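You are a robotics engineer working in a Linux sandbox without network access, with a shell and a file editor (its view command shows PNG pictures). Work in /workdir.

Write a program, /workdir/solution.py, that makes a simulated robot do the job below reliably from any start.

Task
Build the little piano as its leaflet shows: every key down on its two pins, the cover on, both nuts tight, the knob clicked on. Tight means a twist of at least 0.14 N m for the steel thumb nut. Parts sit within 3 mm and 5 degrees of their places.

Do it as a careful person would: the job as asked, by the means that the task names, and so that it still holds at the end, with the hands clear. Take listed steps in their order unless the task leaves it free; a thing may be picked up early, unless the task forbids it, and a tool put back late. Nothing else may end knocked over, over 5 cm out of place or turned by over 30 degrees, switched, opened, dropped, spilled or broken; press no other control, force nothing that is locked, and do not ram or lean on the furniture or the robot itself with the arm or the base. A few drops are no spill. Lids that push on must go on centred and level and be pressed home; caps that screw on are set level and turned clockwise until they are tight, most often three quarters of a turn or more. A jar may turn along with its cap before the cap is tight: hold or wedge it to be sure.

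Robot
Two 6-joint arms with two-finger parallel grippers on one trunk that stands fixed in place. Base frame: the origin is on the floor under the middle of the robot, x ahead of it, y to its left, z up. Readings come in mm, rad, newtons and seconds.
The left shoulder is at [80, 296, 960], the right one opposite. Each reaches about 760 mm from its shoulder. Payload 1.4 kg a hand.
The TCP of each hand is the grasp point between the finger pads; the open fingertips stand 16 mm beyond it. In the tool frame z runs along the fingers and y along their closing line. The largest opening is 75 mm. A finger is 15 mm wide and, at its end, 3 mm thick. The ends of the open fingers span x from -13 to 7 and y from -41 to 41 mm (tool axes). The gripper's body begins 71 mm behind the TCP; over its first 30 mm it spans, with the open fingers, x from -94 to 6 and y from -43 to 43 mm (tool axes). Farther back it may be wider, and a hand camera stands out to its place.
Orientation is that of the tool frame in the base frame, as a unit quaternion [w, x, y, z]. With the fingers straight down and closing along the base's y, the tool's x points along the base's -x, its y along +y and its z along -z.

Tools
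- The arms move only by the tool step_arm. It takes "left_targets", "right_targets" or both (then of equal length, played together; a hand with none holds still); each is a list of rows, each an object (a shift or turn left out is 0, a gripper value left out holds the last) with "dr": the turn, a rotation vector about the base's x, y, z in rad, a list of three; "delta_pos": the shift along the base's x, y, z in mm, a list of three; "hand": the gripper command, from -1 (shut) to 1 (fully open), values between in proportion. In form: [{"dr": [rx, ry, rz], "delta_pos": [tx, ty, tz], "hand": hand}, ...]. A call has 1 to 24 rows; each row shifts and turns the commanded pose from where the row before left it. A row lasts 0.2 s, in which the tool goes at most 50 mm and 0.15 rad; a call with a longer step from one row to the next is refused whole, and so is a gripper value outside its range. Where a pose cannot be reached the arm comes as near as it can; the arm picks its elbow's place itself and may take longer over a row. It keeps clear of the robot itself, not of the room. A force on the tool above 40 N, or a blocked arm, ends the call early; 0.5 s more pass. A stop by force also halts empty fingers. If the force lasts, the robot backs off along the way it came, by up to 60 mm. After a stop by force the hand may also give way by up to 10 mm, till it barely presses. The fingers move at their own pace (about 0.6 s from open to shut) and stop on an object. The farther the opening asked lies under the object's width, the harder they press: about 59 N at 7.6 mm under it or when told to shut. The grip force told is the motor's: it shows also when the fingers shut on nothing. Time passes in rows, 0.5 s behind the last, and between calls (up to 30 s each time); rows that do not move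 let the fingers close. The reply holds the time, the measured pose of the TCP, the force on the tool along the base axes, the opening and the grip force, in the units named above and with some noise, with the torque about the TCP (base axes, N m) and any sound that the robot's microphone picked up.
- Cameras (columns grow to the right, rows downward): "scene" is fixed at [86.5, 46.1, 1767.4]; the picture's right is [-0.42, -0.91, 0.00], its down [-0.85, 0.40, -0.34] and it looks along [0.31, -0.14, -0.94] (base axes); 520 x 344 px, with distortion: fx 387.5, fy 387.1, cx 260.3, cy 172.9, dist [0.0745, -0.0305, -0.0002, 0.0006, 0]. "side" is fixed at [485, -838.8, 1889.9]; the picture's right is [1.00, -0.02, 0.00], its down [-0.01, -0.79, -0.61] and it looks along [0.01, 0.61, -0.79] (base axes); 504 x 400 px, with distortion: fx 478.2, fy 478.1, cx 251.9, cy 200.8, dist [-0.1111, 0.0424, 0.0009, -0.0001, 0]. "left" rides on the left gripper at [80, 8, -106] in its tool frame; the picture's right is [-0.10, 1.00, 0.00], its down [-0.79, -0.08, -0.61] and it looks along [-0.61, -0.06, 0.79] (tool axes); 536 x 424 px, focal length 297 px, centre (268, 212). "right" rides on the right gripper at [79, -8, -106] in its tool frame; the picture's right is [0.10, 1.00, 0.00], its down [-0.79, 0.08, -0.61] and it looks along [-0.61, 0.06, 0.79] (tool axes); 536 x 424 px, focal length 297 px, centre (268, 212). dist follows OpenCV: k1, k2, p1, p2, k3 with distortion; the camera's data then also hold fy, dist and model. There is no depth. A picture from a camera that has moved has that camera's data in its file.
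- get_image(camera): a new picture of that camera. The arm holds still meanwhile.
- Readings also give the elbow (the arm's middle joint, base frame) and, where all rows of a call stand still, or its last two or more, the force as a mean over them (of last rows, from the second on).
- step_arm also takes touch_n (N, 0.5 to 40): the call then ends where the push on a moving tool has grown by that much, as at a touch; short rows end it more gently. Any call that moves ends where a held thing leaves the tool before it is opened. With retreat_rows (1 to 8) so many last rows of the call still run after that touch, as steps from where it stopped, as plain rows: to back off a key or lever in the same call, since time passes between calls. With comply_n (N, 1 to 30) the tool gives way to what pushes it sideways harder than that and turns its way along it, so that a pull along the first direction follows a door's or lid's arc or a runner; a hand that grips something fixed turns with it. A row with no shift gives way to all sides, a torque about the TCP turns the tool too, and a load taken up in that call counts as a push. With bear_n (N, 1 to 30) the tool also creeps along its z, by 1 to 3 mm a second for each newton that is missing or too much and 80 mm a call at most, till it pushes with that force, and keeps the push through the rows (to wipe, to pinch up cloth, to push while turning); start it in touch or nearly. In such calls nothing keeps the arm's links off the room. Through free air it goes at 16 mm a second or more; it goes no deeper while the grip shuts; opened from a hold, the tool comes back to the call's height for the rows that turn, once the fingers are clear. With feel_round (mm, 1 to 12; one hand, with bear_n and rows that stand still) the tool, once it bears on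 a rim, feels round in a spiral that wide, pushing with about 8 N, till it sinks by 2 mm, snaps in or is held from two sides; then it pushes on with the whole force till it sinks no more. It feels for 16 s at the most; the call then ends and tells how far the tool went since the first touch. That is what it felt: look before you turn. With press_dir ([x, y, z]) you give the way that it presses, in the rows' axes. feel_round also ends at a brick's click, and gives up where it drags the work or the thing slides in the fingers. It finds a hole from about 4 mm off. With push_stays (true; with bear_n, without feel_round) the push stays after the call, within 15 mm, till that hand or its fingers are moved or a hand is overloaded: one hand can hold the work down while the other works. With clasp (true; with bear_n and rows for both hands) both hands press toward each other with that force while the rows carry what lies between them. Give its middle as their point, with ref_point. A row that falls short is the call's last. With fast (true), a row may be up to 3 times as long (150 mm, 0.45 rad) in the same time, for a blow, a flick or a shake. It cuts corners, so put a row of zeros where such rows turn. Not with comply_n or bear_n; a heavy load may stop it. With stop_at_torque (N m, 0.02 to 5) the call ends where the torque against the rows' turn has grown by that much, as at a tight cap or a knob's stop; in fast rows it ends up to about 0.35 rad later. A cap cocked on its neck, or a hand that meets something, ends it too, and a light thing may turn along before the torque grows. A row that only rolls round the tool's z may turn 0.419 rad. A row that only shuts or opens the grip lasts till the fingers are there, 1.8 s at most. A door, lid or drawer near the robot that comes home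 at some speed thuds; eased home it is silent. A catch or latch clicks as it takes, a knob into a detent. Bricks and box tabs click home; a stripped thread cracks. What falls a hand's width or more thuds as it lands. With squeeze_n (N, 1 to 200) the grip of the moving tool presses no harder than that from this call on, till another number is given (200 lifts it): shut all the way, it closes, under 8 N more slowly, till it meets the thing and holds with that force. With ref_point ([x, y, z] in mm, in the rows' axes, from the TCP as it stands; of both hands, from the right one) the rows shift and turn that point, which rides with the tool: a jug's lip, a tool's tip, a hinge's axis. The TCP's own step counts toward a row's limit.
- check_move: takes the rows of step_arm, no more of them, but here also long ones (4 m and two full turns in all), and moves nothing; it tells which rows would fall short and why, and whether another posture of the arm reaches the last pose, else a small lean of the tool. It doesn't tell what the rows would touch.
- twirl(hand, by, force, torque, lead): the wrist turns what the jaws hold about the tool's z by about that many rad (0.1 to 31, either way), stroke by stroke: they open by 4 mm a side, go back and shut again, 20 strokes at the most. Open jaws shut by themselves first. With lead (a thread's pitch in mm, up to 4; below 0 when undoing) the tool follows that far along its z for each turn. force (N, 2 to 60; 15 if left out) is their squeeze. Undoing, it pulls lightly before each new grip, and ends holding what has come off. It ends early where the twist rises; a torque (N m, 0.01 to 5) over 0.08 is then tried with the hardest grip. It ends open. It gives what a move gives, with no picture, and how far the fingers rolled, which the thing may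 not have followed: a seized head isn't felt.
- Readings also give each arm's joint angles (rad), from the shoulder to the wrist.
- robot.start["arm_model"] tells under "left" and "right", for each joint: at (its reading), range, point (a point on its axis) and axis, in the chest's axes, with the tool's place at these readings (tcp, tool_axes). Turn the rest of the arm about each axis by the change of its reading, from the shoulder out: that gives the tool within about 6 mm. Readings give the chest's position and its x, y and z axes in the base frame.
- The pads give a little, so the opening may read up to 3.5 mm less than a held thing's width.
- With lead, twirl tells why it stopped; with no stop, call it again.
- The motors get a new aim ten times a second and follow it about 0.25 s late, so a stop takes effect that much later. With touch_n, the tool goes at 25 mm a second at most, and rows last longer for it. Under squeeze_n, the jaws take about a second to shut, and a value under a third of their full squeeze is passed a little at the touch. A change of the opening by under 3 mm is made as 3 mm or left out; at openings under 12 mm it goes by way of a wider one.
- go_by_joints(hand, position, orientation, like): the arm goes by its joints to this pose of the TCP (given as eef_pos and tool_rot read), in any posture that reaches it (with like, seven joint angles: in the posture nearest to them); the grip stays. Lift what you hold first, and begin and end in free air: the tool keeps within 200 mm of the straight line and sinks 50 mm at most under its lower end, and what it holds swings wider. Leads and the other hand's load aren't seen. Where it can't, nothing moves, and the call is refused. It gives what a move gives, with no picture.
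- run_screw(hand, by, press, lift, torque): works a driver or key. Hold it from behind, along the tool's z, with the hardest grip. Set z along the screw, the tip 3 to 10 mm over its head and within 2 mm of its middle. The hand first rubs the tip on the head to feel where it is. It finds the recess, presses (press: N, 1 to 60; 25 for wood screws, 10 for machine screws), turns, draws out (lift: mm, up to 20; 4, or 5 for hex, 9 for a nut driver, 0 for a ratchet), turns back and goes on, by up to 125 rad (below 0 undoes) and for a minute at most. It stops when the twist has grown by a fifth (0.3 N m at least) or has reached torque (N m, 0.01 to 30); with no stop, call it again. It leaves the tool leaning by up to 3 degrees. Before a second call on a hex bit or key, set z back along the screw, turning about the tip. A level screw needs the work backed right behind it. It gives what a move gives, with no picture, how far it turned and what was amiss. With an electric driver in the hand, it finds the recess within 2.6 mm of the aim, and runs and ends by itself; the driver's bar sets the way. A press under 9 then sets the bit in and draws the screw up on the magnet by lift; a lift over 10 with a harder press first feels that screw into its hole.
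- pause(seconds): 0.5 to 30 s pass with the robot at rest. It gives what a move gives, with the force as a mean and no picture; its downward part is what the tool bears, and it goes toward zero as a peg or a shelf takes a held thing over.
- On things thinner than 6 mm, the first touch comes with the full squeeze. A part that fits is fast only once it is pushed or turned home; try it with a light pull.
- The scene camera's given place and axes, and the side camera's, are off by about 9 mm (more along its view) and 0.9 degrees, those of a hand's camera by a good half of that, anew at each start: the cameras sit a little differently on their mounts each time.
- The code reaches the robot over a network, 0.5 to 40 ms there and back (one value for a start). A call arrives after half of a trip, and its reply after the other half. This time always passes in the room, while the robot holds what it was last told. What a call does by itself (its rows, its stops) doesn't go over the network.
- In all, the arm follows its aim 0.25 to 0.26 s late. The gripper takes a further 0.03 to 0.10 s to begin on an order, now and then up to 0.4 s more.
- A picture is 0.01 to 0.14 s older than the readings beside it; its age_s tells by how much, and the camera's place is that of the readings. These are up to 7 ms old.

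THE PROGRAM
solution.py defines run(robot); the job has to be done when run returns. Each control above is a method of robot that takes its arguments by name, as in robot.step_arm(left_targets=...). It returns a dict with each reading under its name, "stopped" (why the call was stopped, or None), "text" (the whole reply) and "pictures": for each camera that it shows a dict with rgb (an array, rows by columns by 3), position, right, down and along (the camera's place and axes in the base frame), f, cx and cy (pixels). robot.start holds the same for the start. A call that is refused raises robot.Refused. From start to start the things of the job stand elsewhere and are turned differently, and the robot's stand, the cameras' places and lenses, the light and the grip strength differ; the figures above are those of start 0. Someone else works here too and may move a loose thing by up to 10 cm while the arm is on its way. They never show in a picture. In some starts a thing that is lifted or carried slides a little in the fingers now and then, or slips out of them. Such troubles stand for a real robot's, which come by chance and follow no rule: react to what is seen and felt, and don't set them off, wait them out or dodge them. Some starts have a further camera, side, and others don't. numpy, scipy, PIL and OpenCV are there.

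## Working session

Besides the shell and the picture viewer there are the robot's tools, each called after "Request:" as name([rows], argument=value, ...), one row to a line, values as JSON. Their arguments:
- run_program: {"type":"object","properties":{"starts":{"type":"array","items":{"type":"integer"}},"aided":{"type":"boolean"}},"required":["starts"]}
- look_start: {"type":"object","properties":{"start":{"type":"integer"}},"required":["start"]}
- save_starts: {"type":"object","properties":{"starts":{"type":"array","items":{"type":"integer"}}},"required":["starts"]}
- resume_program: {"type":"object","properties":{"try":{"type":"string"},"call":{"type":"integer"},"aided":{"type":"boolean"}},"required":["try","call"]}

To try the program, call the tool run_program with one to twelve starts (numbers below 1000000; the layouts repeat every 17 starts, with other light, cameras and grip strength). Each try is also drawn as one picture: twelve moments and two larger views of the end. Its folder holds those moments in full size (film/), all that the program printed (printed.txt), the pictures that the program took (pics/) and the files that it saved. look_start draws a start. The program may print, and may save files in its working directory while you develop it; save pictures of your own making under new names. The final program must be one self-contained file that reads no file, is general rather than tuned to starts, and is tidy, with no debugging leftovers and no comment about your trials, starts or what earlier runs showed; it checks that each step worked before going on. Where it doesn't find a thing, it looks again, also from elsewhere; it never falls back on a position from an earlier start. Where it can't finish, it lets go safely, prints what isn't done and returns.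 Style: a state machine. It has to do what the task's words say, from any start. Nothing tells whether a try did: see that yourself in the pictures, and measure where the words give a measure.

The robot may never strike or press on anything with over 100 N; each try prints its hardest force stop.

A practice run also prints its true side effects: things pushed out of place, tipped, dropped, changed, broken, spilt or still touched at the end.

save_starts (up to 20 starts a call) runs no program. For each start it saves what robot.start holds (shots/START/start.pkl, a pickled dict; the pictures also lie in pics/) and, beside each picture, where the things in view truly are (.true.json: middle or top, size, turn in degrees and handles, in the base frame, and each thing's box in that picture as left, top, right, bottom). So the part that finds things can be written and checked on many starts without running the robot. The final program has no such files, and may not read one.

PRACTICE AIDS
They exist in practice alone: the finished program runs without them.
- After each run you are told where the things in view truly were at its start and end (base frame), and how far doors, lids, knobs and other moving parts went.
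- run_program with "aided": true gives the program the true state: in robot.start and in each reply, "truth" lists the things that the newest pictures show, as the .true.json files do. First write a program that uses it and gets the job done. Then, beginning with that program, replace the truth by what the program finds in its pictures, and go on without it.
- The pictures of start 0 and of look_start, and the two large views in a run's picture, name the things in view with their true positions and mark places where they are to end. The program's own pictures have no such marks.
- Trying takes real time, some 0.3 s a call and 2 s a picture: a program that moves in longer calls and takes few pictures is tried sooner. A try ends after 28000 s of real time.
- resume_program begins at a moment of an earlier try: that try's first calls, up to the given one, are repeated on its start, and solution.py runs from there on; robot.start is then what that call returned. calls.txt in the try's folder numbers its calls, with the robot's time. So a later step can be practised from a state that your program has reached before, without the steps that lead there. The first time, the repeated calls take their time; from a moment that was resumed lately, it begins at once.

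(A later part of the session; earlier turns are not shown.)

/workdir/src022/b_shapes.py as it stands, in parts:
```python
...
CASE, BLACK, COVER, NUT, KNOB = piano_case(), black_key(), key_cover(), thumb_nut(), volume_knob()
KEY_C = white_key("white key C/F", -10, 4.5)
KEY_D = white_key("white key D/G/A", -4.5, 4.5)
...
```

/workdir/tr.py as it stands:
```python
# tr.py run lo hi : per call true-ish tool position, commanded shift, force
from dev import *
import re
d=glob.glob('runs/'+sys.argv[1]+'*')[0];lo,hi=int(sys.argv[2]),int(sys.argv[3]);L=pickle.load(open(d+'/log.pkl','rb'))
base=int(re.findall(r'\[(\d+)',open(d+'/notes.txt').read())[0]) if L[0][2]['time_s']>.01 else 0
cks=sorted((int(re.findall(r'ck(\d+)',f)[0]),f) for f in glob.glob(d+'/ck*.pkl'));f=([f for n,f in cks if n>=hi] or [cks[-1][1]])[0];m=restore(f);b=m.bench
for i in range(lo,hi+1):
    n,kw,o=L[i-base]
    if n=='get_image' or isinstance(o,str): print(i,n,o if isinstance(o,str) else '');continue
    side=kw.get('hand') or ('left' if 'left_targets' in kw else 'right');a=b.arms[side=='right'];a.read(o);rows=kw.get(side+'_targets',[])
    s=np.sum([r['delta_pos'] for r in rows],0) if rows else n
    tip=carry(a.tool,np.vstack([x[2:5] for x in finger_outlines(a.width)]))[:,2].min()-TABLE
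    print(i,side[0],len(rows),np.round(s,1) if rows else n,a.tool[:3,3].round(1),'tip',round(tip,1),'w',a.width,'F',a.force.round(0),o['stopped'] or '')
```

View /workdir/v/a.png

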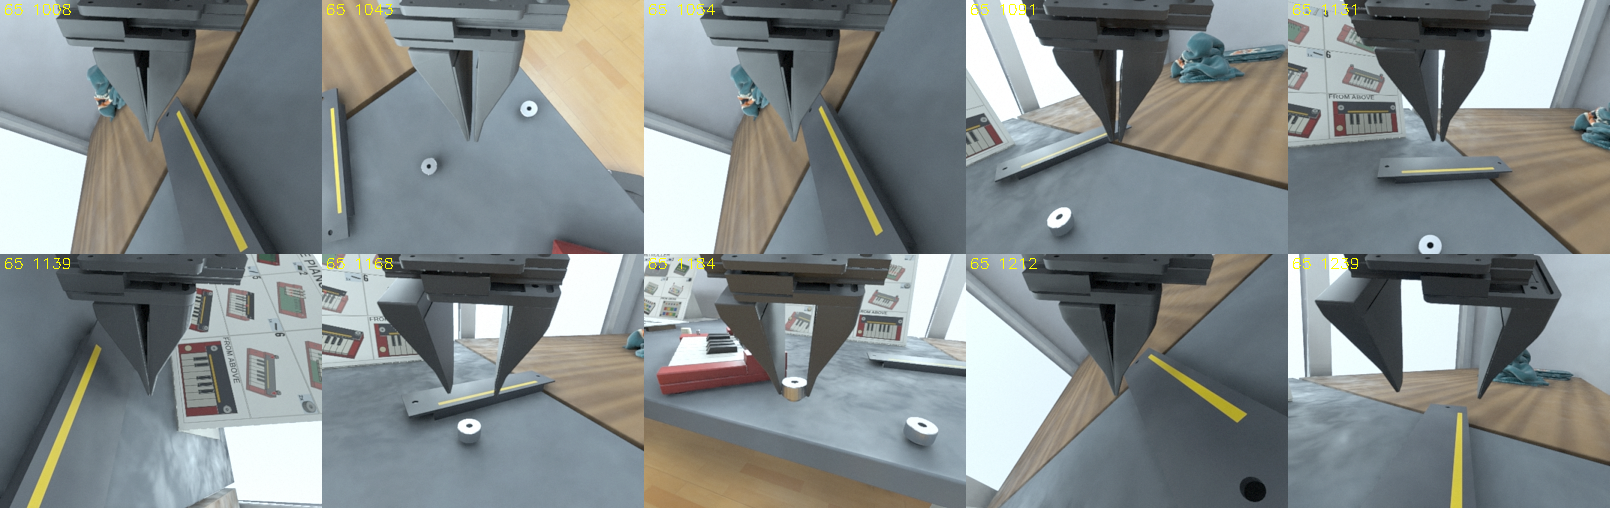

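```bash
cd /workdir && for n in 68 74; do grep -E "DROPTEST|GIVEUP|askew \[\(" runs/022_start$n/notes.txt | cut -c1-120 | sed 's/array//g; s/white key//'; echo; done; grep -E "DROPTEST|GIVEUP|askew \[\(" runs/022_start69/notes.txt | cut -c1-120
```

```text
[125 525s] DROPTEST  C/F [454. 111.  59.] 9 18
[131 557s]   askew [(' C/F', ([443.,  61., 749.]), 9)]
[332 824s] DROPTEST  C/F [541. 106.  77.] 18 23
[359 980s] GIVEUP  C/F
[380 1012s] DROPTEST  D/G/A [399.  50.  85.] 12 22
[400 1118s] GIVEUP  D/G/A
[477 1234s] DROPTEST  D/G/A [526.  97.  60.] 13 23
[482 1253s]   askew [(' D/G/A', ([506.,  99., 773.]), 10)]
[649 1610s] DROPTEST  D/G/A [356.  62.  33.] 18 22
[678 1663s] DROPTEST  D/G/A [428.  55.  50.] 7 21
[699 1806s] GIVEUP  D/G/A
[717 1834s] DROPTEST  E/B [555.  42.  57.] 10 20
[737 1955s] GIVEUP black key
[737 1955s]   askew [('black key', ([567., 102., 781.]), 30)]
[767 2066s] GIVEUP  E/B
[945 2378s] DROPTEST top  [572.  42.  54.] 11 20
[955 2412s]   askew [('top ', ([548., -15., 754.]), 2)]
[978 2436s] DROPTEST top  [446. -20.  42.] 8 16
[999 2531s] GIVEUP top 
[1019 2554s] DROPTEST black key [503. 190.  64.] 6 15
[1055 2681s] DROPTEST black key [523. 122.  59.] 8 16
[1064 2749s]   askew [('black key', ([508.,  92., 765.]), 0)]
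[1083 2775s] DROPTEST black key [503.  92.  43.] 3 18
[1108 2815s] DROPTEST black key [518. 156.  62.] 9 13
[1113 2846s]   askew [('black key', ([506., 146., 770.]), 7)]
[1133 2871s] DROPTEST black key [492. 139.  51.] 4 19
[1154 3010s] GIVEUP black key

[153 525s] DROPTEST  D/G/A [532.  14.  62.] 15 20
[160 562s]   askew [(' D/G/A', ([531.,  -2., 767.]), 13)]
[221 650s] DROPTEST  D/G/A [531.   9.  62.] 12 19
[226 670s]   askew [(' D/G/A', ([516., -20., 753.]), 3)]
[246 695s] DROPTEST  D/G/A [485. -67.  40.] 6 17
[266 808s] GIVEUP  D/G/A
[401 1104s]   askew [(' E/B', ([ 400., -126.,  761.]), 5), ('top white key', ([389., -87., 755.]), 5)
[421 1132s] DROPTEST  E/B [ 402. -125.   45.] 2 12
[441 1226s] GIVEUP top 
[441 1226s]   askew [(' E/B', ([ 401., -126.,  763.]), 6)]
[495 1401s] GIVEUP  E/B
[559 1517s] DROPTEST  E/B [ 432. -116.   61.] 10 19
[565 1535s]   askew [(' E/B', ([374., -89., 770.]), 7)]
[584 1558s] DROPTEST  E/B [322.  84.  33.] 12 16
[608 1613s] DROPTEST  E/B [383. -38.  55.] 7 17
[638 1669s] DROPTEST  E/B [372. -21.  80.] 4 15
[663 1721s] DROPTEST  E/B [ 400. -124.   73.] 10 14
[668 1746s]   askew [(' E/B', ([ 366., -139.,  760.]), 2)]
[686 1771s] DROPTEST  E/B [358.   3.  84.] 8 18

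[119 487s] DROPTEST top white key [ 407. -292.   40.] 12 19
[262 711s] DROPTEST cover [ 447. -117.   66.] 10 20
[273 746s]   askew [('cover', array([ 475., -147.,  773.]), 28)]
[315 848s] GIVEUP cover
[474 1231s] DROPTEST nut [ 462. -159.   83.] 11 16
[500 1267s] DROPTEST nut [ 544. -182.   41.] 6 15
[523 1302s] DROPTEST nut [ 517. -216.   42.] 7 14
```

```bash
cd /workdir && cat src/c_vision.py
```

```text
# --------------------------------------------------------------------------
# Seeing: shapes are laid over a picture and moved till their edges fit it
# --------------------------------------------------------------------------
Fit = namedtuple("Fit", "pose root target support holes seen")
DIRECTIONS = 16


def camera_pose(picture):
    axes = np.array([picture[key] for key in ("right", "down", "along")], float).T
    return pose(picture["position"], Rotation.from_matrix(axes).as_matrix())


def behind_boxes(points, eye, boxes, margin):
    """Which points the boxes, grown by the margin, hide from the eye."""
    if not len(boxes):
        return np.zeros(len(points), bool)
    ray = (eye - points)[:, None]
    ray = np.where(np.abs(ray) < 1e-9, 1e-9, ray)
    a = (boxes[:, 0] - margin - points[:, None]) / ray
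    b = (boxes[:, 1] + margin - points[:, None]) / ray
    enter, leave = np.minimum(a, b).max(2), np.maximum(a, b).min(2)
    return ((leave > np.maximum(enter, 0)) & (enter < 1)).any(1)


class Lens:
    """A pinhole camera and the pixels that its gripper leaves free."""

    def __init__(self, picture):
        self.focal = picture["f"]
        self.centre = np.array([picture["cx"], picture["cy"]]) - 0.5
        self.free = np.zeros(picture["rgb"].shape[:2], np.uint8)
        self.free[4:-4, 4:-4] = 1

    def project(self, points):
        return points[..., :2] / np.maximum(points[..., 2:], 1.0) * self.focal + self.centre

    def pixels(self, uv):
        height, width = self.free.shape
        uv = (uv + 0.5).astype(int)
        return np.clip(uv[..., 1], 0, height - 1), np.clip(uv[..., 0], 0, width - 1)

    def shows(self, points):
        return self.free[self.pixels(self.project(points))] > 0

    def mask_gripper(self, mount, width, margin=2, fingers=True):
        outlines = [np.array([(7, y, z) for y, z in ((-90, -59), (90, -59), (90, -120), (-90, -120))])]
        outlines += finger_outlines(width) if fingers else []
        mask = np.zeros_like(self.free)
        for outline in outlines:
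            uv = self.project(carry(inv(mount), outline))
            cv2.fillPoly(mask, [np.round(uv).astype(np.int32)], 1)
        disc = cv2.getStructuringElement(cv2.MORPH_ELLIPSE, (2 * margin + 1,) * 2)
        self.free = self.free & (1 - cv2.dilate(mask, disc))


class View(Lens):
    """A picture, freed of distortion, with its edge maps and tints."""

    def __init__(self, picture):
        super().__init__(picture)
        rgb = picture["rgb"]
        if picture.get("dist") is not None:
            matrix = np.diag([self.focal, self.focal, 1.0])
            matrix[:2, 2] = self.centre
            given = matrix.copy()
            given[1, 1] = picture.get("fy", self.focal)
            source = cv2.initUndistortRectifyMap(given, np.array(picture["dist"], float), None, matrix,
                                                 rgb.shape[1::-1], cv2.CV_32FC1)
            rgb = cv2.remap(rgb, *source, cv2.INTER_CUBIC)
            self.free = self.free & cv2.remap(self.free, *source, cv2.INTER_NEAREST)
        self.rgb = rgb.astype(np.float32)
        planes = [self.rgb.mean(2), self.rgb[..., 0] - self.rgb[..., 1]]
        self.planes = [cv2.GaussianBlur(plane, (0, 0), 0.6) for plane in planes]
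        self.faint = [2.5 + 0.02 * cv2.blur(planes[0], (5, 5)), np.full_like(planes[1], 5.0)]
        self.maps, self.tints = {}, None

    def edge_maps(self, reach):
        """For each contrast and direction, how strong an edge lies within reach of a pixel."""
        if reach not in self.maps:
            if reach:
                size = (2 * reach + 1,) * 2
                self.maps[reach] = np.array([cv2.blur(cv2.dilate(m, np.ones(size, np.uint8)), size)
                                             for m in self.edge_maps(0)])
            else:
                light, red = map(self.directed_edges, self.planes, self.faint)
                self.maps[0] = np.concatenate([light, np.maximum(light[:8], light[8:]), red])
        return self.maps[reach]

    @staticmethod
    def directed_edges(plane, faint):
        plane = cv2.GaussianBlur(plane, (0, 0), 0.6)
        size, angle = cv2.cartToPolar(*(cv2.Sobel(plane, -1, *d, scale=1 / 8) for d in ((1, 0), (0, 1))))
        strength = (255 * size ** 2 / (size ** 2 + faint ** 2)).astype(np.uint8)
        angle = (angle * (256 / (2 * math.pi))).astype(np.int32).astype(np.uint8)
        return np.array([strength * (angle - np.uint8((16 * k - 13) % 256) < 26)
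                         for k in range(DIRECTIONS)])

    def edge_strength(self, reach, uv, normal, contrast):
        k = np.round(np.arctan2(normal[..., 1], normal[..., 0]) * DIRECTIONS / (2 * math.pi)).astype(int)
        layer = np.choose(contrast, [k % 16, (k + 8) % 16, 16 + k % 8, 24 + k % 16])
        return self.edge_maps(reach)[(layer, *self.pixels(uv))] / 255

    def nearest_edges(self, uv, normal, contrast, reach):
        """Along each normal: the distance to the best edge within reach, and its strength."""
        steps = np.arange(-reach - 1, reach + 1.01, 0.25)
        grid = (uv[:, None, None] + steps[:, None, None] * normal[:, None, None]
                + np.array([-1, 0, 1])[:, None] * (normal[:, ::-1] * (1, -1))[:, None, None])
        grid = grid.reshape(len(uv), -1, 2).astype(np.float32)
        light, red = (cv2.remap(plane, grid, None, cv2.INTER_CUBIC).reshape(len(uv), -1, 3).mean(2)
                      for plane in self.planes)
        profile = np.where(contrast[:, None] == RED, red, light)
        slope = (profile[:, 6:] - profile[:, :-6]) / 1.5
        slope = np.choose(contrast[:, None], [slope, -slope, np.abs(slope), slope])
        a, b, c, steps = slope[:, :-2], slope[:, 1:-1], slope[:, 2:], steps[4:-4]
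        peaks = np.where((b >= a) & (b > c), np.maximum(b, 0), 0)
        best = np.arange(len(uv)), (peaks / (1 + (steps / (0.6 * reach)) ** 2)).argmax(1)
        between = 0.5 * (a - c)[best] / np.minimum((a - 2 * b + c)[best], -1e-6)
        faint = np.where(contrast == RED, *(f[self.pixels(uv)] for f in self.faint[::-1]))
        strength = peaks[best] ** 2 / (peaks[best] ** 2 + faint ** 2)
        return steps[best[1]] + 0.25 * np.clip(between, -1, 1), strength

    def tint(self, name):
        if self.tints is None:
            r, g, b = cv2.split(cv2.GaussianBlur(self.rgb, (0, 0), 0.8) + 5)
            light = (r + g + b) / 3
            small = np.where(self.free, light, np.median(light[self.free > 0]))[::4, ::4]
            around = cv2.medianBlur(np.clip(small, 1, 255).astype(np.uint8), 31)
            around = cv2.resize(around, light.shape[::-1])
            self.tints = {"light": (light > 1.15 * around) & (np.abs(r - b) < 0.25 * light),
                          "shade": light < 0.92 * around,
                          "spot": light < 0.8 * cv2.medianBlur(np.clip(light, 0, 255).astype(np.uint8), 15),
                          "steel": light > 0.62 * around, "wood": r > 1.22 * b,
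                          "cream": (light > 1.1 * around) & (r > 1.04 * b) & (r < 1.6 * b),
                          "yellow": (np.minimum(r, g) > 1.3 * b) & (light > around),
                          "pale": cv2.blur(light, (7, 7)) > 0.85 * np.median(small),
                          "red": r > 1.35 * g, "green": g > 1.15 * r}
        return self.tints[name]

    def trace(self, samples, poses):
        """Where the samples lie for one or many poses in the camera frame."""
        rotation = np.swapaxes(poses[..., :3, :3], -1, -2)
        points = samples[:, :3] @ rotation + poses[..., None, :3, 3]
        tangents, facing, backing = (samples[:, k:k + 3] @ rotation for k in (3, 6, 9))
        to_eye = -unit(points)
        shown = ((facing * to_eye).sum(-1) >= 0.1 * samples[:, 6:9].any(1)) & ((backing * to_eye).sum(-1) <= 0)
        outward = np.cross(tangents, to_eye)
        shown &= (outward ** 2).sum(-1) > 0.04
        points = points + samples[:, 12:13] * unit(outward)
        return points, -unit(outward[..., :2]), shown

    def visible(self, shape, at, others):
        """The samples that show at this pose, and their share of those that might."""
        points, _, shown = self.trace(shape.samples, at)
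        if shape.turns:
            shown &= ~behind_boxes(carry(inv(at), points), inv(at)[:3, 3], shape.boxes, -0.7)
        possible = shown.sum()
        shown &= self.shows(points)
        for other, place in others:
            shown[shown] = ~behind_boxes(carry(inv(place), points[shown]), inv(place)[:3, 3], other.boxes, 0.7)
        return shape.samples[shown], shown.sum() / max(possible, 1)

    def without(self, solids):
        """The same picture without the edges that the solids account for."""
        mask, rest = np.ones_like(self.free), copy.copy(self)
        for i, (shape, at) in enumerate(solids):
            points, normal, _ = self.trace(self.visible(shape, at, solids[:i] + solids[i + 1:])[0], at)
            along = 4.5 * self.focal / points[:, 2:] * normal[:, ::-1] * (1, -1)
            ends = self.project(points)[:, None] + np.stack([along, -along], 1)
            cv2.polylines(mask, np.round(ends).astype(np.int32), False, 0, 4)
        rest.maps = {0: self.edge_maps(0) * mask}
        return rest

    def linearise(self, samples, at):
        """Pixels, their normals and how the pixels move with a twist of the shape."""
        points, normal, _ = self.trace(samples, at)
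        lens = np.zeros((len(points), 2, 3))
        lens[:, 0, 0] = lens[:, 1, 1] = 1
        lens[:, :, 2] = -points[:, :2] / points[:, 2:]
        shift = (self.focal / points[:, 2, None, None] * lens) @ at[:3, :3]
        motion = np.concatenate([shift, np.cross(samples[:, None, :3], shift)], 2)
        return self.project(points), normal, motion, self.focal / points[:, 2]

    def search(self, shape, guess, spread, others):
        """The pose within the spread (a twist covariance) whose edges meet most in the picture."""
        rng, root = np.random.default_rng(0), np.linalg.cholesky(spread + 1e-12 * np.eye(6))
        cloud, best, jitter = None, np.zeros(6), None
        for reach in (12, 6, 3, 1):
            samples, _ = self.visible(shape, guess @ twist_pose(root @ best), others)
            if len(samples) < 8:
                break
            samples = samples[::1 + len(samples) // 160]
            uv, normal, motion, _ = self.linearise(samples, guess @ twist_pose(root @ best))
            motion = motion @ root
            stiffness = np.einsum("nik,nil->kl", motion, motion) / len(uv)
            if cloud is None and reach > 1 and np.trace(stiffness) < 2 * reach ** 2:
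                continue
            for _ in range(2):
                noise = rng.standard_normal((1000, 6))
                cloud = noise if cloud is None else np.repeat(cloud, 25, 0) + noise @ jitter.T
                moved = uv + np.einsum("nik,mk->mni", motion, cloud - best, optimize=True)
                score = self.edge_strength(reach, moved, normal, samples[:, 13].astype(int)).mean(1)
                cloud = cloud[np.argsort(0.004 * (cloud ** 2).sum(1) - score)[:40]]
                jitter = np.linalg.cholesky(np.linalg.inv(4 * np.eye(6) + 3 * stiffness / reach ** 2))
            best = cloud[0]
        return guess @ twist_pose(root @ best)

    def fit(self, shape, guess, spread, others=()):
        """Fits a shape near its guessed pose; None if too little of it shows.

        The picture holds the twist d away from the fitted pose to root @ d = target.
        """
        at, prior = self.search(shape, guess, spread, others), np.linalg.inv(spread + 1e-12 * np.eye(6))
        for step, reach in enumerate((3.5, 2.5, 2.0, 2.0)):
            if step % 2 == 0:
                samples, seen = self.visible(shape, at, others)
            if len(samples) < 8:
                return None
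            uv, normal, motion, scale = self.linearise(samples, at)
            gap, strength = self.nearest_edges(uv, normal, samples[:, 13].astype(int), reach)
            rows = np.einsum("ni,nik->nk", normal, motion)
            offset, twist = pose_twist(inv(guess) @ at), np.zeros(6)
            for _ in range(4):
                miss = gap - rows @ twist
                weight = strength / (1 + (miss / (0.25 * reach)) ** 2) / (0.4 ** 2 + (0.2 * scale) ** 2)
                information = rows.T @ (weight[:, None] * rows)
                twist = np.linalg.solve(information + prior, rows.T @ (weight * gap) - prior @ offset)
            at = at @ twist_pose(twist)
        miss = gap - rows @ twist
        basis, root = np.linalg.qr(np.sqrt(weight)[:, None] * rows)
        support = strength / (1 + (miss / (0.7 + 0.25 * scale)) ** 4)
        holes = support[np.isin(samples[:, 14], shape.holes)]
        return Fit(at, root, basis.T @ (np.sqrt(weight) * miss), support.mean(),
                   holes.mean() if len(holes) > 4 else 0.5, seen)

    def propose(self, shape, camera, spots, reach=3, allowed=None, lie=np.eye(4)):
        """Scores the shape in one lie on the table with its first tinted point at each spot, any way round."""
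        tints = [(name, carry(lie, point)) for name, point in shape.tints]
        (tint, anchor), to_camera = tints[0], inv(camera)
        points = carry(to_camera, np.c_[spots, np.full(len(spots), TABLE + anchor[2])])
        spots = spots[self.shows(points) & self.tint(tint)[self.pixels(self.project(points))]]
        turns = turn(2, np.arange(0, 360, 4 if shape.turns else 360) * DEG)
        rotation = np.tile(turns, (len(spots), 1, 1))
        places = np.repeat(np.c_[spots, np.full(len(spots), TABLE + anchor[2])], len(turns), 0)
        places = places - rotation @ anchor
        faults = np.zeros(len(places), int)
        for tint, point in tints[1:]:
            points = carry(to_camera, places + rotation @ point)
            faults += ~self.tint(tint)[self.pixels(self.project(points))] & self.shows(points)
            keep = faults <= 2 * (shape is CASE)
            rotation, places, faults = rotation[keep], places[keep], faults[keep]
        poses = pose(places, rotation) @ lie
        poses = poses[allowed(poses)] if allowed else poses
        for count, samples in ((1500, shape.samples[::1 + len(shape.samples) // 40]), (300, shape.samples)):
            scores = [np.zeros(0)]
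            for first in range(0, len(poses), 2000):
                points, normal, shown = self.trace(samples, to_camera @ poses[first:first + 2000])
                seen = shown & self.shows(points)
                strength = self.edge_strength(reach, self.project(points), normal, samples[:, 13].astype(int))
                scores.append((strength * seen).sum(1) / (0.7 * seen.sum(1) + 0.3 * shown.sum(1) + 1))
            scores = np.concatenate(scores)
            order = np.argsort(-scores)[:count]
            poses, scores = poses[order], scores[order]
        return poses, scores

    def locate(self, shape, camera, spots, load=(), facing=None):
        """The pose of one large thing that bears a load of parts, or that faces a point; or None."""
        def faces(poses):
            local = inv(poses) @ np.r_[facing, 1]
            return (np.abs(local[:, 0]) < 300) & (local[:, 1] < -40) & (inv(poses)[:, 1, 3] < -300)

        poses, _ = self.propose(shape, camera, spots, 2, None if facing is None else faces)
        spread = spread_of((8, 8, 5), (0.01, 0.01, 0.06))
        fits = [self.fit(shape, at, spread, [(part, at @ seat) for part, seat in load])
                for at in inv(camera) @ poses[:48:4]]
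        fit = max((f for f in fits if f), key=lambda f: f.support * min(f.seen + 0.3, 1), default=None)
        if fit and fit.support > 0.45:
            at = camera @ fit.pose
            return flat_pose(*at[:2, 3], TABLE, yaw_of(at))
        return None

    def candidates(self, shapes, camera, spread, others, tries, fallen_at=None):
        """Fits of the shapes lying flat on the table, or askew near where they fell; the best first.

        spread is the camera's twist covariance in the base frame.
        """
        flat = fallen_at is None
        centre, reach = (camera[:2, 3], 450) if flat else (fallen_at[:2], 150)
        spots = table_spots(centre, reach, 3.0 if shapes[0].turns else 1.5)
        proposals = [(score, shape, at) for shape in shapes for lie in ([np.eye(4)] if flat else shape.lies())
                     for at, score in zip(*self.propose(shape, camera, spots, lie=lie))]
        tried, found = [], []
        for score, shape, at in sorted(proposals, key=lambda p: -p[0]):
            if score < 0.35 or len(tried) >= tries:
                break
            middle = carry(at, shape.middle)
            if any(shape is s and np.linalg.norm(middle - m) < 14 and (at[:3, :3] * r).sum() > 2.8 for s, m, r in tried):
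                continue
            if any(covers(s, camera @ place, carry(at, shape.core), 2 * flat) for s, place in others):
                continue
            tried.append((shape, middle, at[:3, :3]))
            to_part = adjoint(inv(at))
            doubt = to_part @ spread @ to_part.T + flat_spread(shape, 3, 3 * DEG)
            if not flat:
                doubt += tumbled_spread(shape, inv(camera) @ at)
            fit = self.fit(shape, inv(camera) @ at, doubt, others)
            if fit:
                found.append((shape, fit))
        return sorted(found, key=lambda f: -merit(f[1]))


def trust(fit):
    """The share of edges that were met; clear holes make up for faint edges."""
    return fit.support + 0.4 * max(fit.holes - max(fit.support, 0.6), 0)


def merit(fit):
    return fit.support + 0.15 * fit.holes + 0.1 * fit.seen


def table_spots(centre, reach, step):
    line = np.arange(-reach, reach, step)
    return np.stack(np.meshgrid(line, line), -1).reshape(-1, 2) + centre


def covers(shape, at, point, margin):
    local = carry(inv(at), point)
    low, high = shape.boxes[:, 0] - margin, shape.boxes[:, 1] + margin
    return ((local > low) & (local < high)).all(1).any()


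def flat_spread(shape, shift, angle):
    """The twist covariance of a thing that slides and turns about its middle on the table."""
    about = adjoint(pose(shape.middle))
    return about @ spread_of((shift, shift, 0.2), (0.002, 0.002, angle * shape.turns + 1e-4)) @ about.T


def tumbled_spread(shape, at):
    """The twist covariance of a thing, at a pose before the camera, whose tilt and distance are vague."""
    about, sight = adjoint(pose(shape.core)), np.r_[8 * unit(inv(at)[:3, 3] - shape.core), NOWHERE]
    return about @ spread_of(1, 0.13) @ about.T + np.outer(sight, sight)
```

```bash
cd /workdir && tail -22 runs/022_start70/notes.txt | cut -c1-130 | head -12; python tr.py 022_start70 1229 1250 | cut -c1-110 | grep -v pause; python tr.py 022_start70 1318 1345 | cut -c1-110 | grep -v pause; sed -n 1,94p src/a_geom.py
```

```text
[1135 2095s] TROUBLE FERRY 12 the black key does not lie as planned
[1136 2096s] == ck 1136 CHOOSE 12
[1136 2097s] FERRY black key [ 160. -138.] 0 R at [  6. -41.  27.] yaw -0 tilt 42 [304. -92.]
[1231 2158s] TROUBLE FERRY 12 the fingers did not get down beside the black key
[1232 2159s] == ck 1232 CHOOSE 12
[1232 2160s] FERRY black key [ 160. -138.] 0 R at [  6. -41.  27.] yaw 0 tilt 42 [294. -87.]
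[1260 2184s] TROUBLE FERRY 12 the grip on the black key is 37 mm wide
[1261 2185s] == ck 1261 CHOOSE 12
[1261 2186s] FERRY black key [ 161. -139.] 0 R at [  6. -41.  27.] yaw 0 tilt 42 [ 283. -103.]
[1356 2244s] TROUBLE FERRY 12 the fingers did not get down beside the black key
[1357 2244s] == ck 1357 CHOOSE 12
[1357 2245s] TROUBLE CHOOSE 12 the black key is out of reach
1230 r 2 [-5.6  0.1 -4. ] [ 177.3 -157.8  798.3] tip 44.8 w 49.5 F [ 0. -0. -0.] 
1233 r 11 [12.9 -0.3  8.3] [ 188.5 -156.8  805.3] tip 51.7 w 49.5 F [-1. -0. -0.] 
1234 get_image 
1235 r 8 [-24.4   0.5 -19.9] [ 171.1 -157.5  789. ] tip 35.5 w 49.5 F [ 1. -0.  1.] 
1237 get_image 
1238 r 2 [-2.3 -0.5 -4. ] [ 168.3 -158.9  784.8] tip 31.3 w 49.5 F [-1.  0. -0.] 
1239 r 2 [-0.8  0.2 -4. ] [ 167.8 -158.4  781.1] tip 27.6 w 49.5 F [-1. -0.  0.] 
1240 r 2 [-0.6 -0.  -3.5] [ 166.7 -158.5  777.5] tip 24.0 w 49.5 F [-3. -0.  0.] 
1241 r 2 [-0.   0.  -2.6] [ 165.7 -158.5  775.5] tip 22.0 w 49.5 F [-1. -2.  1.] 
1242 r 2 [ 0.5  0.1 -2.2] [ 165.6 -158.7  773.9] tip 20.3 w 49.5 F [-2. -1.  1.] 
1243 r 2 [ 0.5  0.2 -1.7] [ 166.5 -158.   771.4] tip 18.0 w 49.5 F [-1. -1.  0.] 
1244 r 2 [ 0.1 -0.2 -1.3] [ 167.  -157.9  770.2] tip 16.7 w 49.5 F [ 0. -0.  1.] 
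1245 r 2 [-0.2 -0.2 -0.4] [ 167.1 -158.   770.2] tip 16.7 w 49.5 F [-0.  1.  0.] 
1246 r 2 [-0.2 -0.2 -0.4] [ 167.1 -158.   770.2] tip 16.7 w 49.5 F [-0. -1.  0.] 
1247 r 2 [-0.2 -0.2 -0.4] [ 167.2 -157.7  768.8] tip 15.2 w 49.5 F [0. 1. 0.] 
1248 r 2 [-0.3 -0.4 -0.4] [ 167.3 -157.7  768.8] tip 15.3 w 49.5 F [ 1. -0.  0.] 
1249 r 2 [-0.3 -0.4 -0.4] [ 166.5 -158.3  768.3] tip 14.8 w 49.5 F [-0.  1.  0.] 
1250 r 2 [ 0.1 -0.1 -1.3] [ 166.4 -158.2  768.2] tip 14.6 w 49.5 F [-2. -1.  1.] 
1319 r 2 [-7.6  1.5 -4. ] [ 179.1 -157.9  799.7] tip 46.2 w 49.4 F [ 1. -1.  0.] 
1321 r 2 [-7.6  1.5 -4. ] [ 179.1 -157.9  799.7] tip 46.2 w 49.4 F [-1. -1.  1.] 
1323 r 2 [-7.6  1.5 -4. ] [ 179.1 -157.9  799.7] tip 46.2 w 49.4 F [0. 0. 1.] 
1325 r 2 [-7.6  1.5 -4. ] [ 179.1 -157.9  799.7] tip 46.2 w 49.4 F [ 0. -1.  1.] 
1327 r 2 [-7.6  1.5 -4. ] [ 179.1 -157.9  799.6] tip 46.1 w 49.4 F [-0. -0.  1.] 
1329 r 2 [-7.6  1.5 -4. ] [ 179.1 -157.9  799.6] tip 46.1 w 49.4 F [-0.  0.  0.] 
1331 r 2 [-7.6  1.5 -4. ] [ 179.1 -157.9  799.6] tip 46.1 w 49.4 F [-1. -0.  0.] 
1333 r 2 [-7.6  1.5 -4. ] [ 179.1 -157.9  799.6] tip 46.1 w 49.4 F [ 1. -1. -0.] 
1335 r 2 [-7.6  1.5 -4. ] [ 179.1 -157.9  799.6] tip 46.1 w 49.4 F [ 1.  0. -1.] 
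1337 r 2 [-7.6  1.5 -4. ] [ 179.1 -157.9  799.6] tip 46.1 w 49.4 F [-0. -1.  0.] 
1339 r 2 [-7.6  1.5 -4. ] [ 179.  -157.9  799.6] tip 46.1 w 49.4 F [-0. -0.  1.] 
1341 r 2 [-7.5  1.5 -4. ] [ 179.  -157.9  799.6] tip 46.1 w 49.4 F [-0. -0. -0.] 
1343 r 2 [-7.5  1.5 -4. ] [ 179.  -157.9  799.6] tip 46.1 w 49.4 F [1. 0. 0.] 
1345 r 2 [-7.5  1.5 -4. ] [ 179.  -157.9  799.6] tip 46.1 w 49.4 F [ 0. -1.  1.] 
import contextlib
import copy
import enum
import itertools
import math
from collections import namedtuple

import cv2
import numpy as np
from scipy.spatial import ConvexHull
from scipy.spatial.transform import Rotation

# --------------------------------------------------------------------------
# Rigid motions (4 x 4 matrices, mm and rad)
# --------------------------------------------------------------------------
DEG = math.pi / 180
UP = np.array([0.0, 0.0, 1.0])
FINGERS_DOWN = np.diag([-1.0, 1.0, -1.0])


def turn(axis, angle):
    """Rotation matrices about axis 0, 1 or 2; angle may be an array."""
    c, s = np.cos(angle), np.sin(angle)
    i, j = (axis + 1) % 3, (axis + 2) % 3
    out = np.zeros(np.shape(c) + (3, 3))
    out[..., axis, axis] = 1
    out[..., i, i] = out[..., j, j] = c
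    out[..., i, j], out[..., j, i] = -s, s
    return out


def rot_exp(vector):
    return cv2.Rodrigues(np.asarray(vector, float))[0]


def rot_log(matrix):
    return Rotation.from_matrix(matrix).as_rotvec()


def pose(position=(0, 0, 0), rotation=np.eye(3)):
    position, rotation = np.asarray(position, float), np.asarray(rotation)
    out = np.zeros(np.broadcast_shapes(position.shape[:-1], rotation.shape[:-2]) + (4, 4))
    out[..., :3, :3], out[..., :3, 3], out[..., 3, 3] = rotation, position, 1
    return out


def flat_pose(x, y, z, yaw):
    return pose((x, y, z), turn(2, yaw))


def inv(t):
    rotation = np.swapaxes(t[..., :3, :3], -1, -2)
    return pose(-(rotation @ t[..., :3, 3:])[..., 0], rotation)


def carry(t, points):
    """Points moved by a pose, or by each of a stack of poses."""
    shift = t[:3, 3] if t.ndim == 2 else t[..., None, :3, 3]
    return np.asarray(points, float) @ np.swapaxes(t[..., :3, :3], -1, -2) + shift


def shifted(t, offset):
    out = t.copy()
    out[..., :3, 3] += offset
    return out


def twist_pose(twist):
    return pose(twist[:3], rot_exp(twist[3:]))


def pose_twist(t):
    return np.r_[t[:3, 3], rot_log(t[:3, :3])]


def adjoint(t):
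    """Carries twists (shift, turn) from the frame t to its parent frame."""
    out = np.zeros((6, 6))
    out[:3, :3] = out[3:, 3:] = t[:3, :3]
    out[:3, 3:] = np.cross(t[:3, 3], t[:3, :3].T).T
    return out


def yaw_of(t):
    return math.atan2(t[1, 0] - t[0, 1], t[0, 0] + t[1, 1])


def tilt_of(t):
    return math.acos(np.clip(t[2, 2], -1, 1))


def wrap(angle):
    return (angle + math.pi) % (2 * math.pi) - math.pi
```

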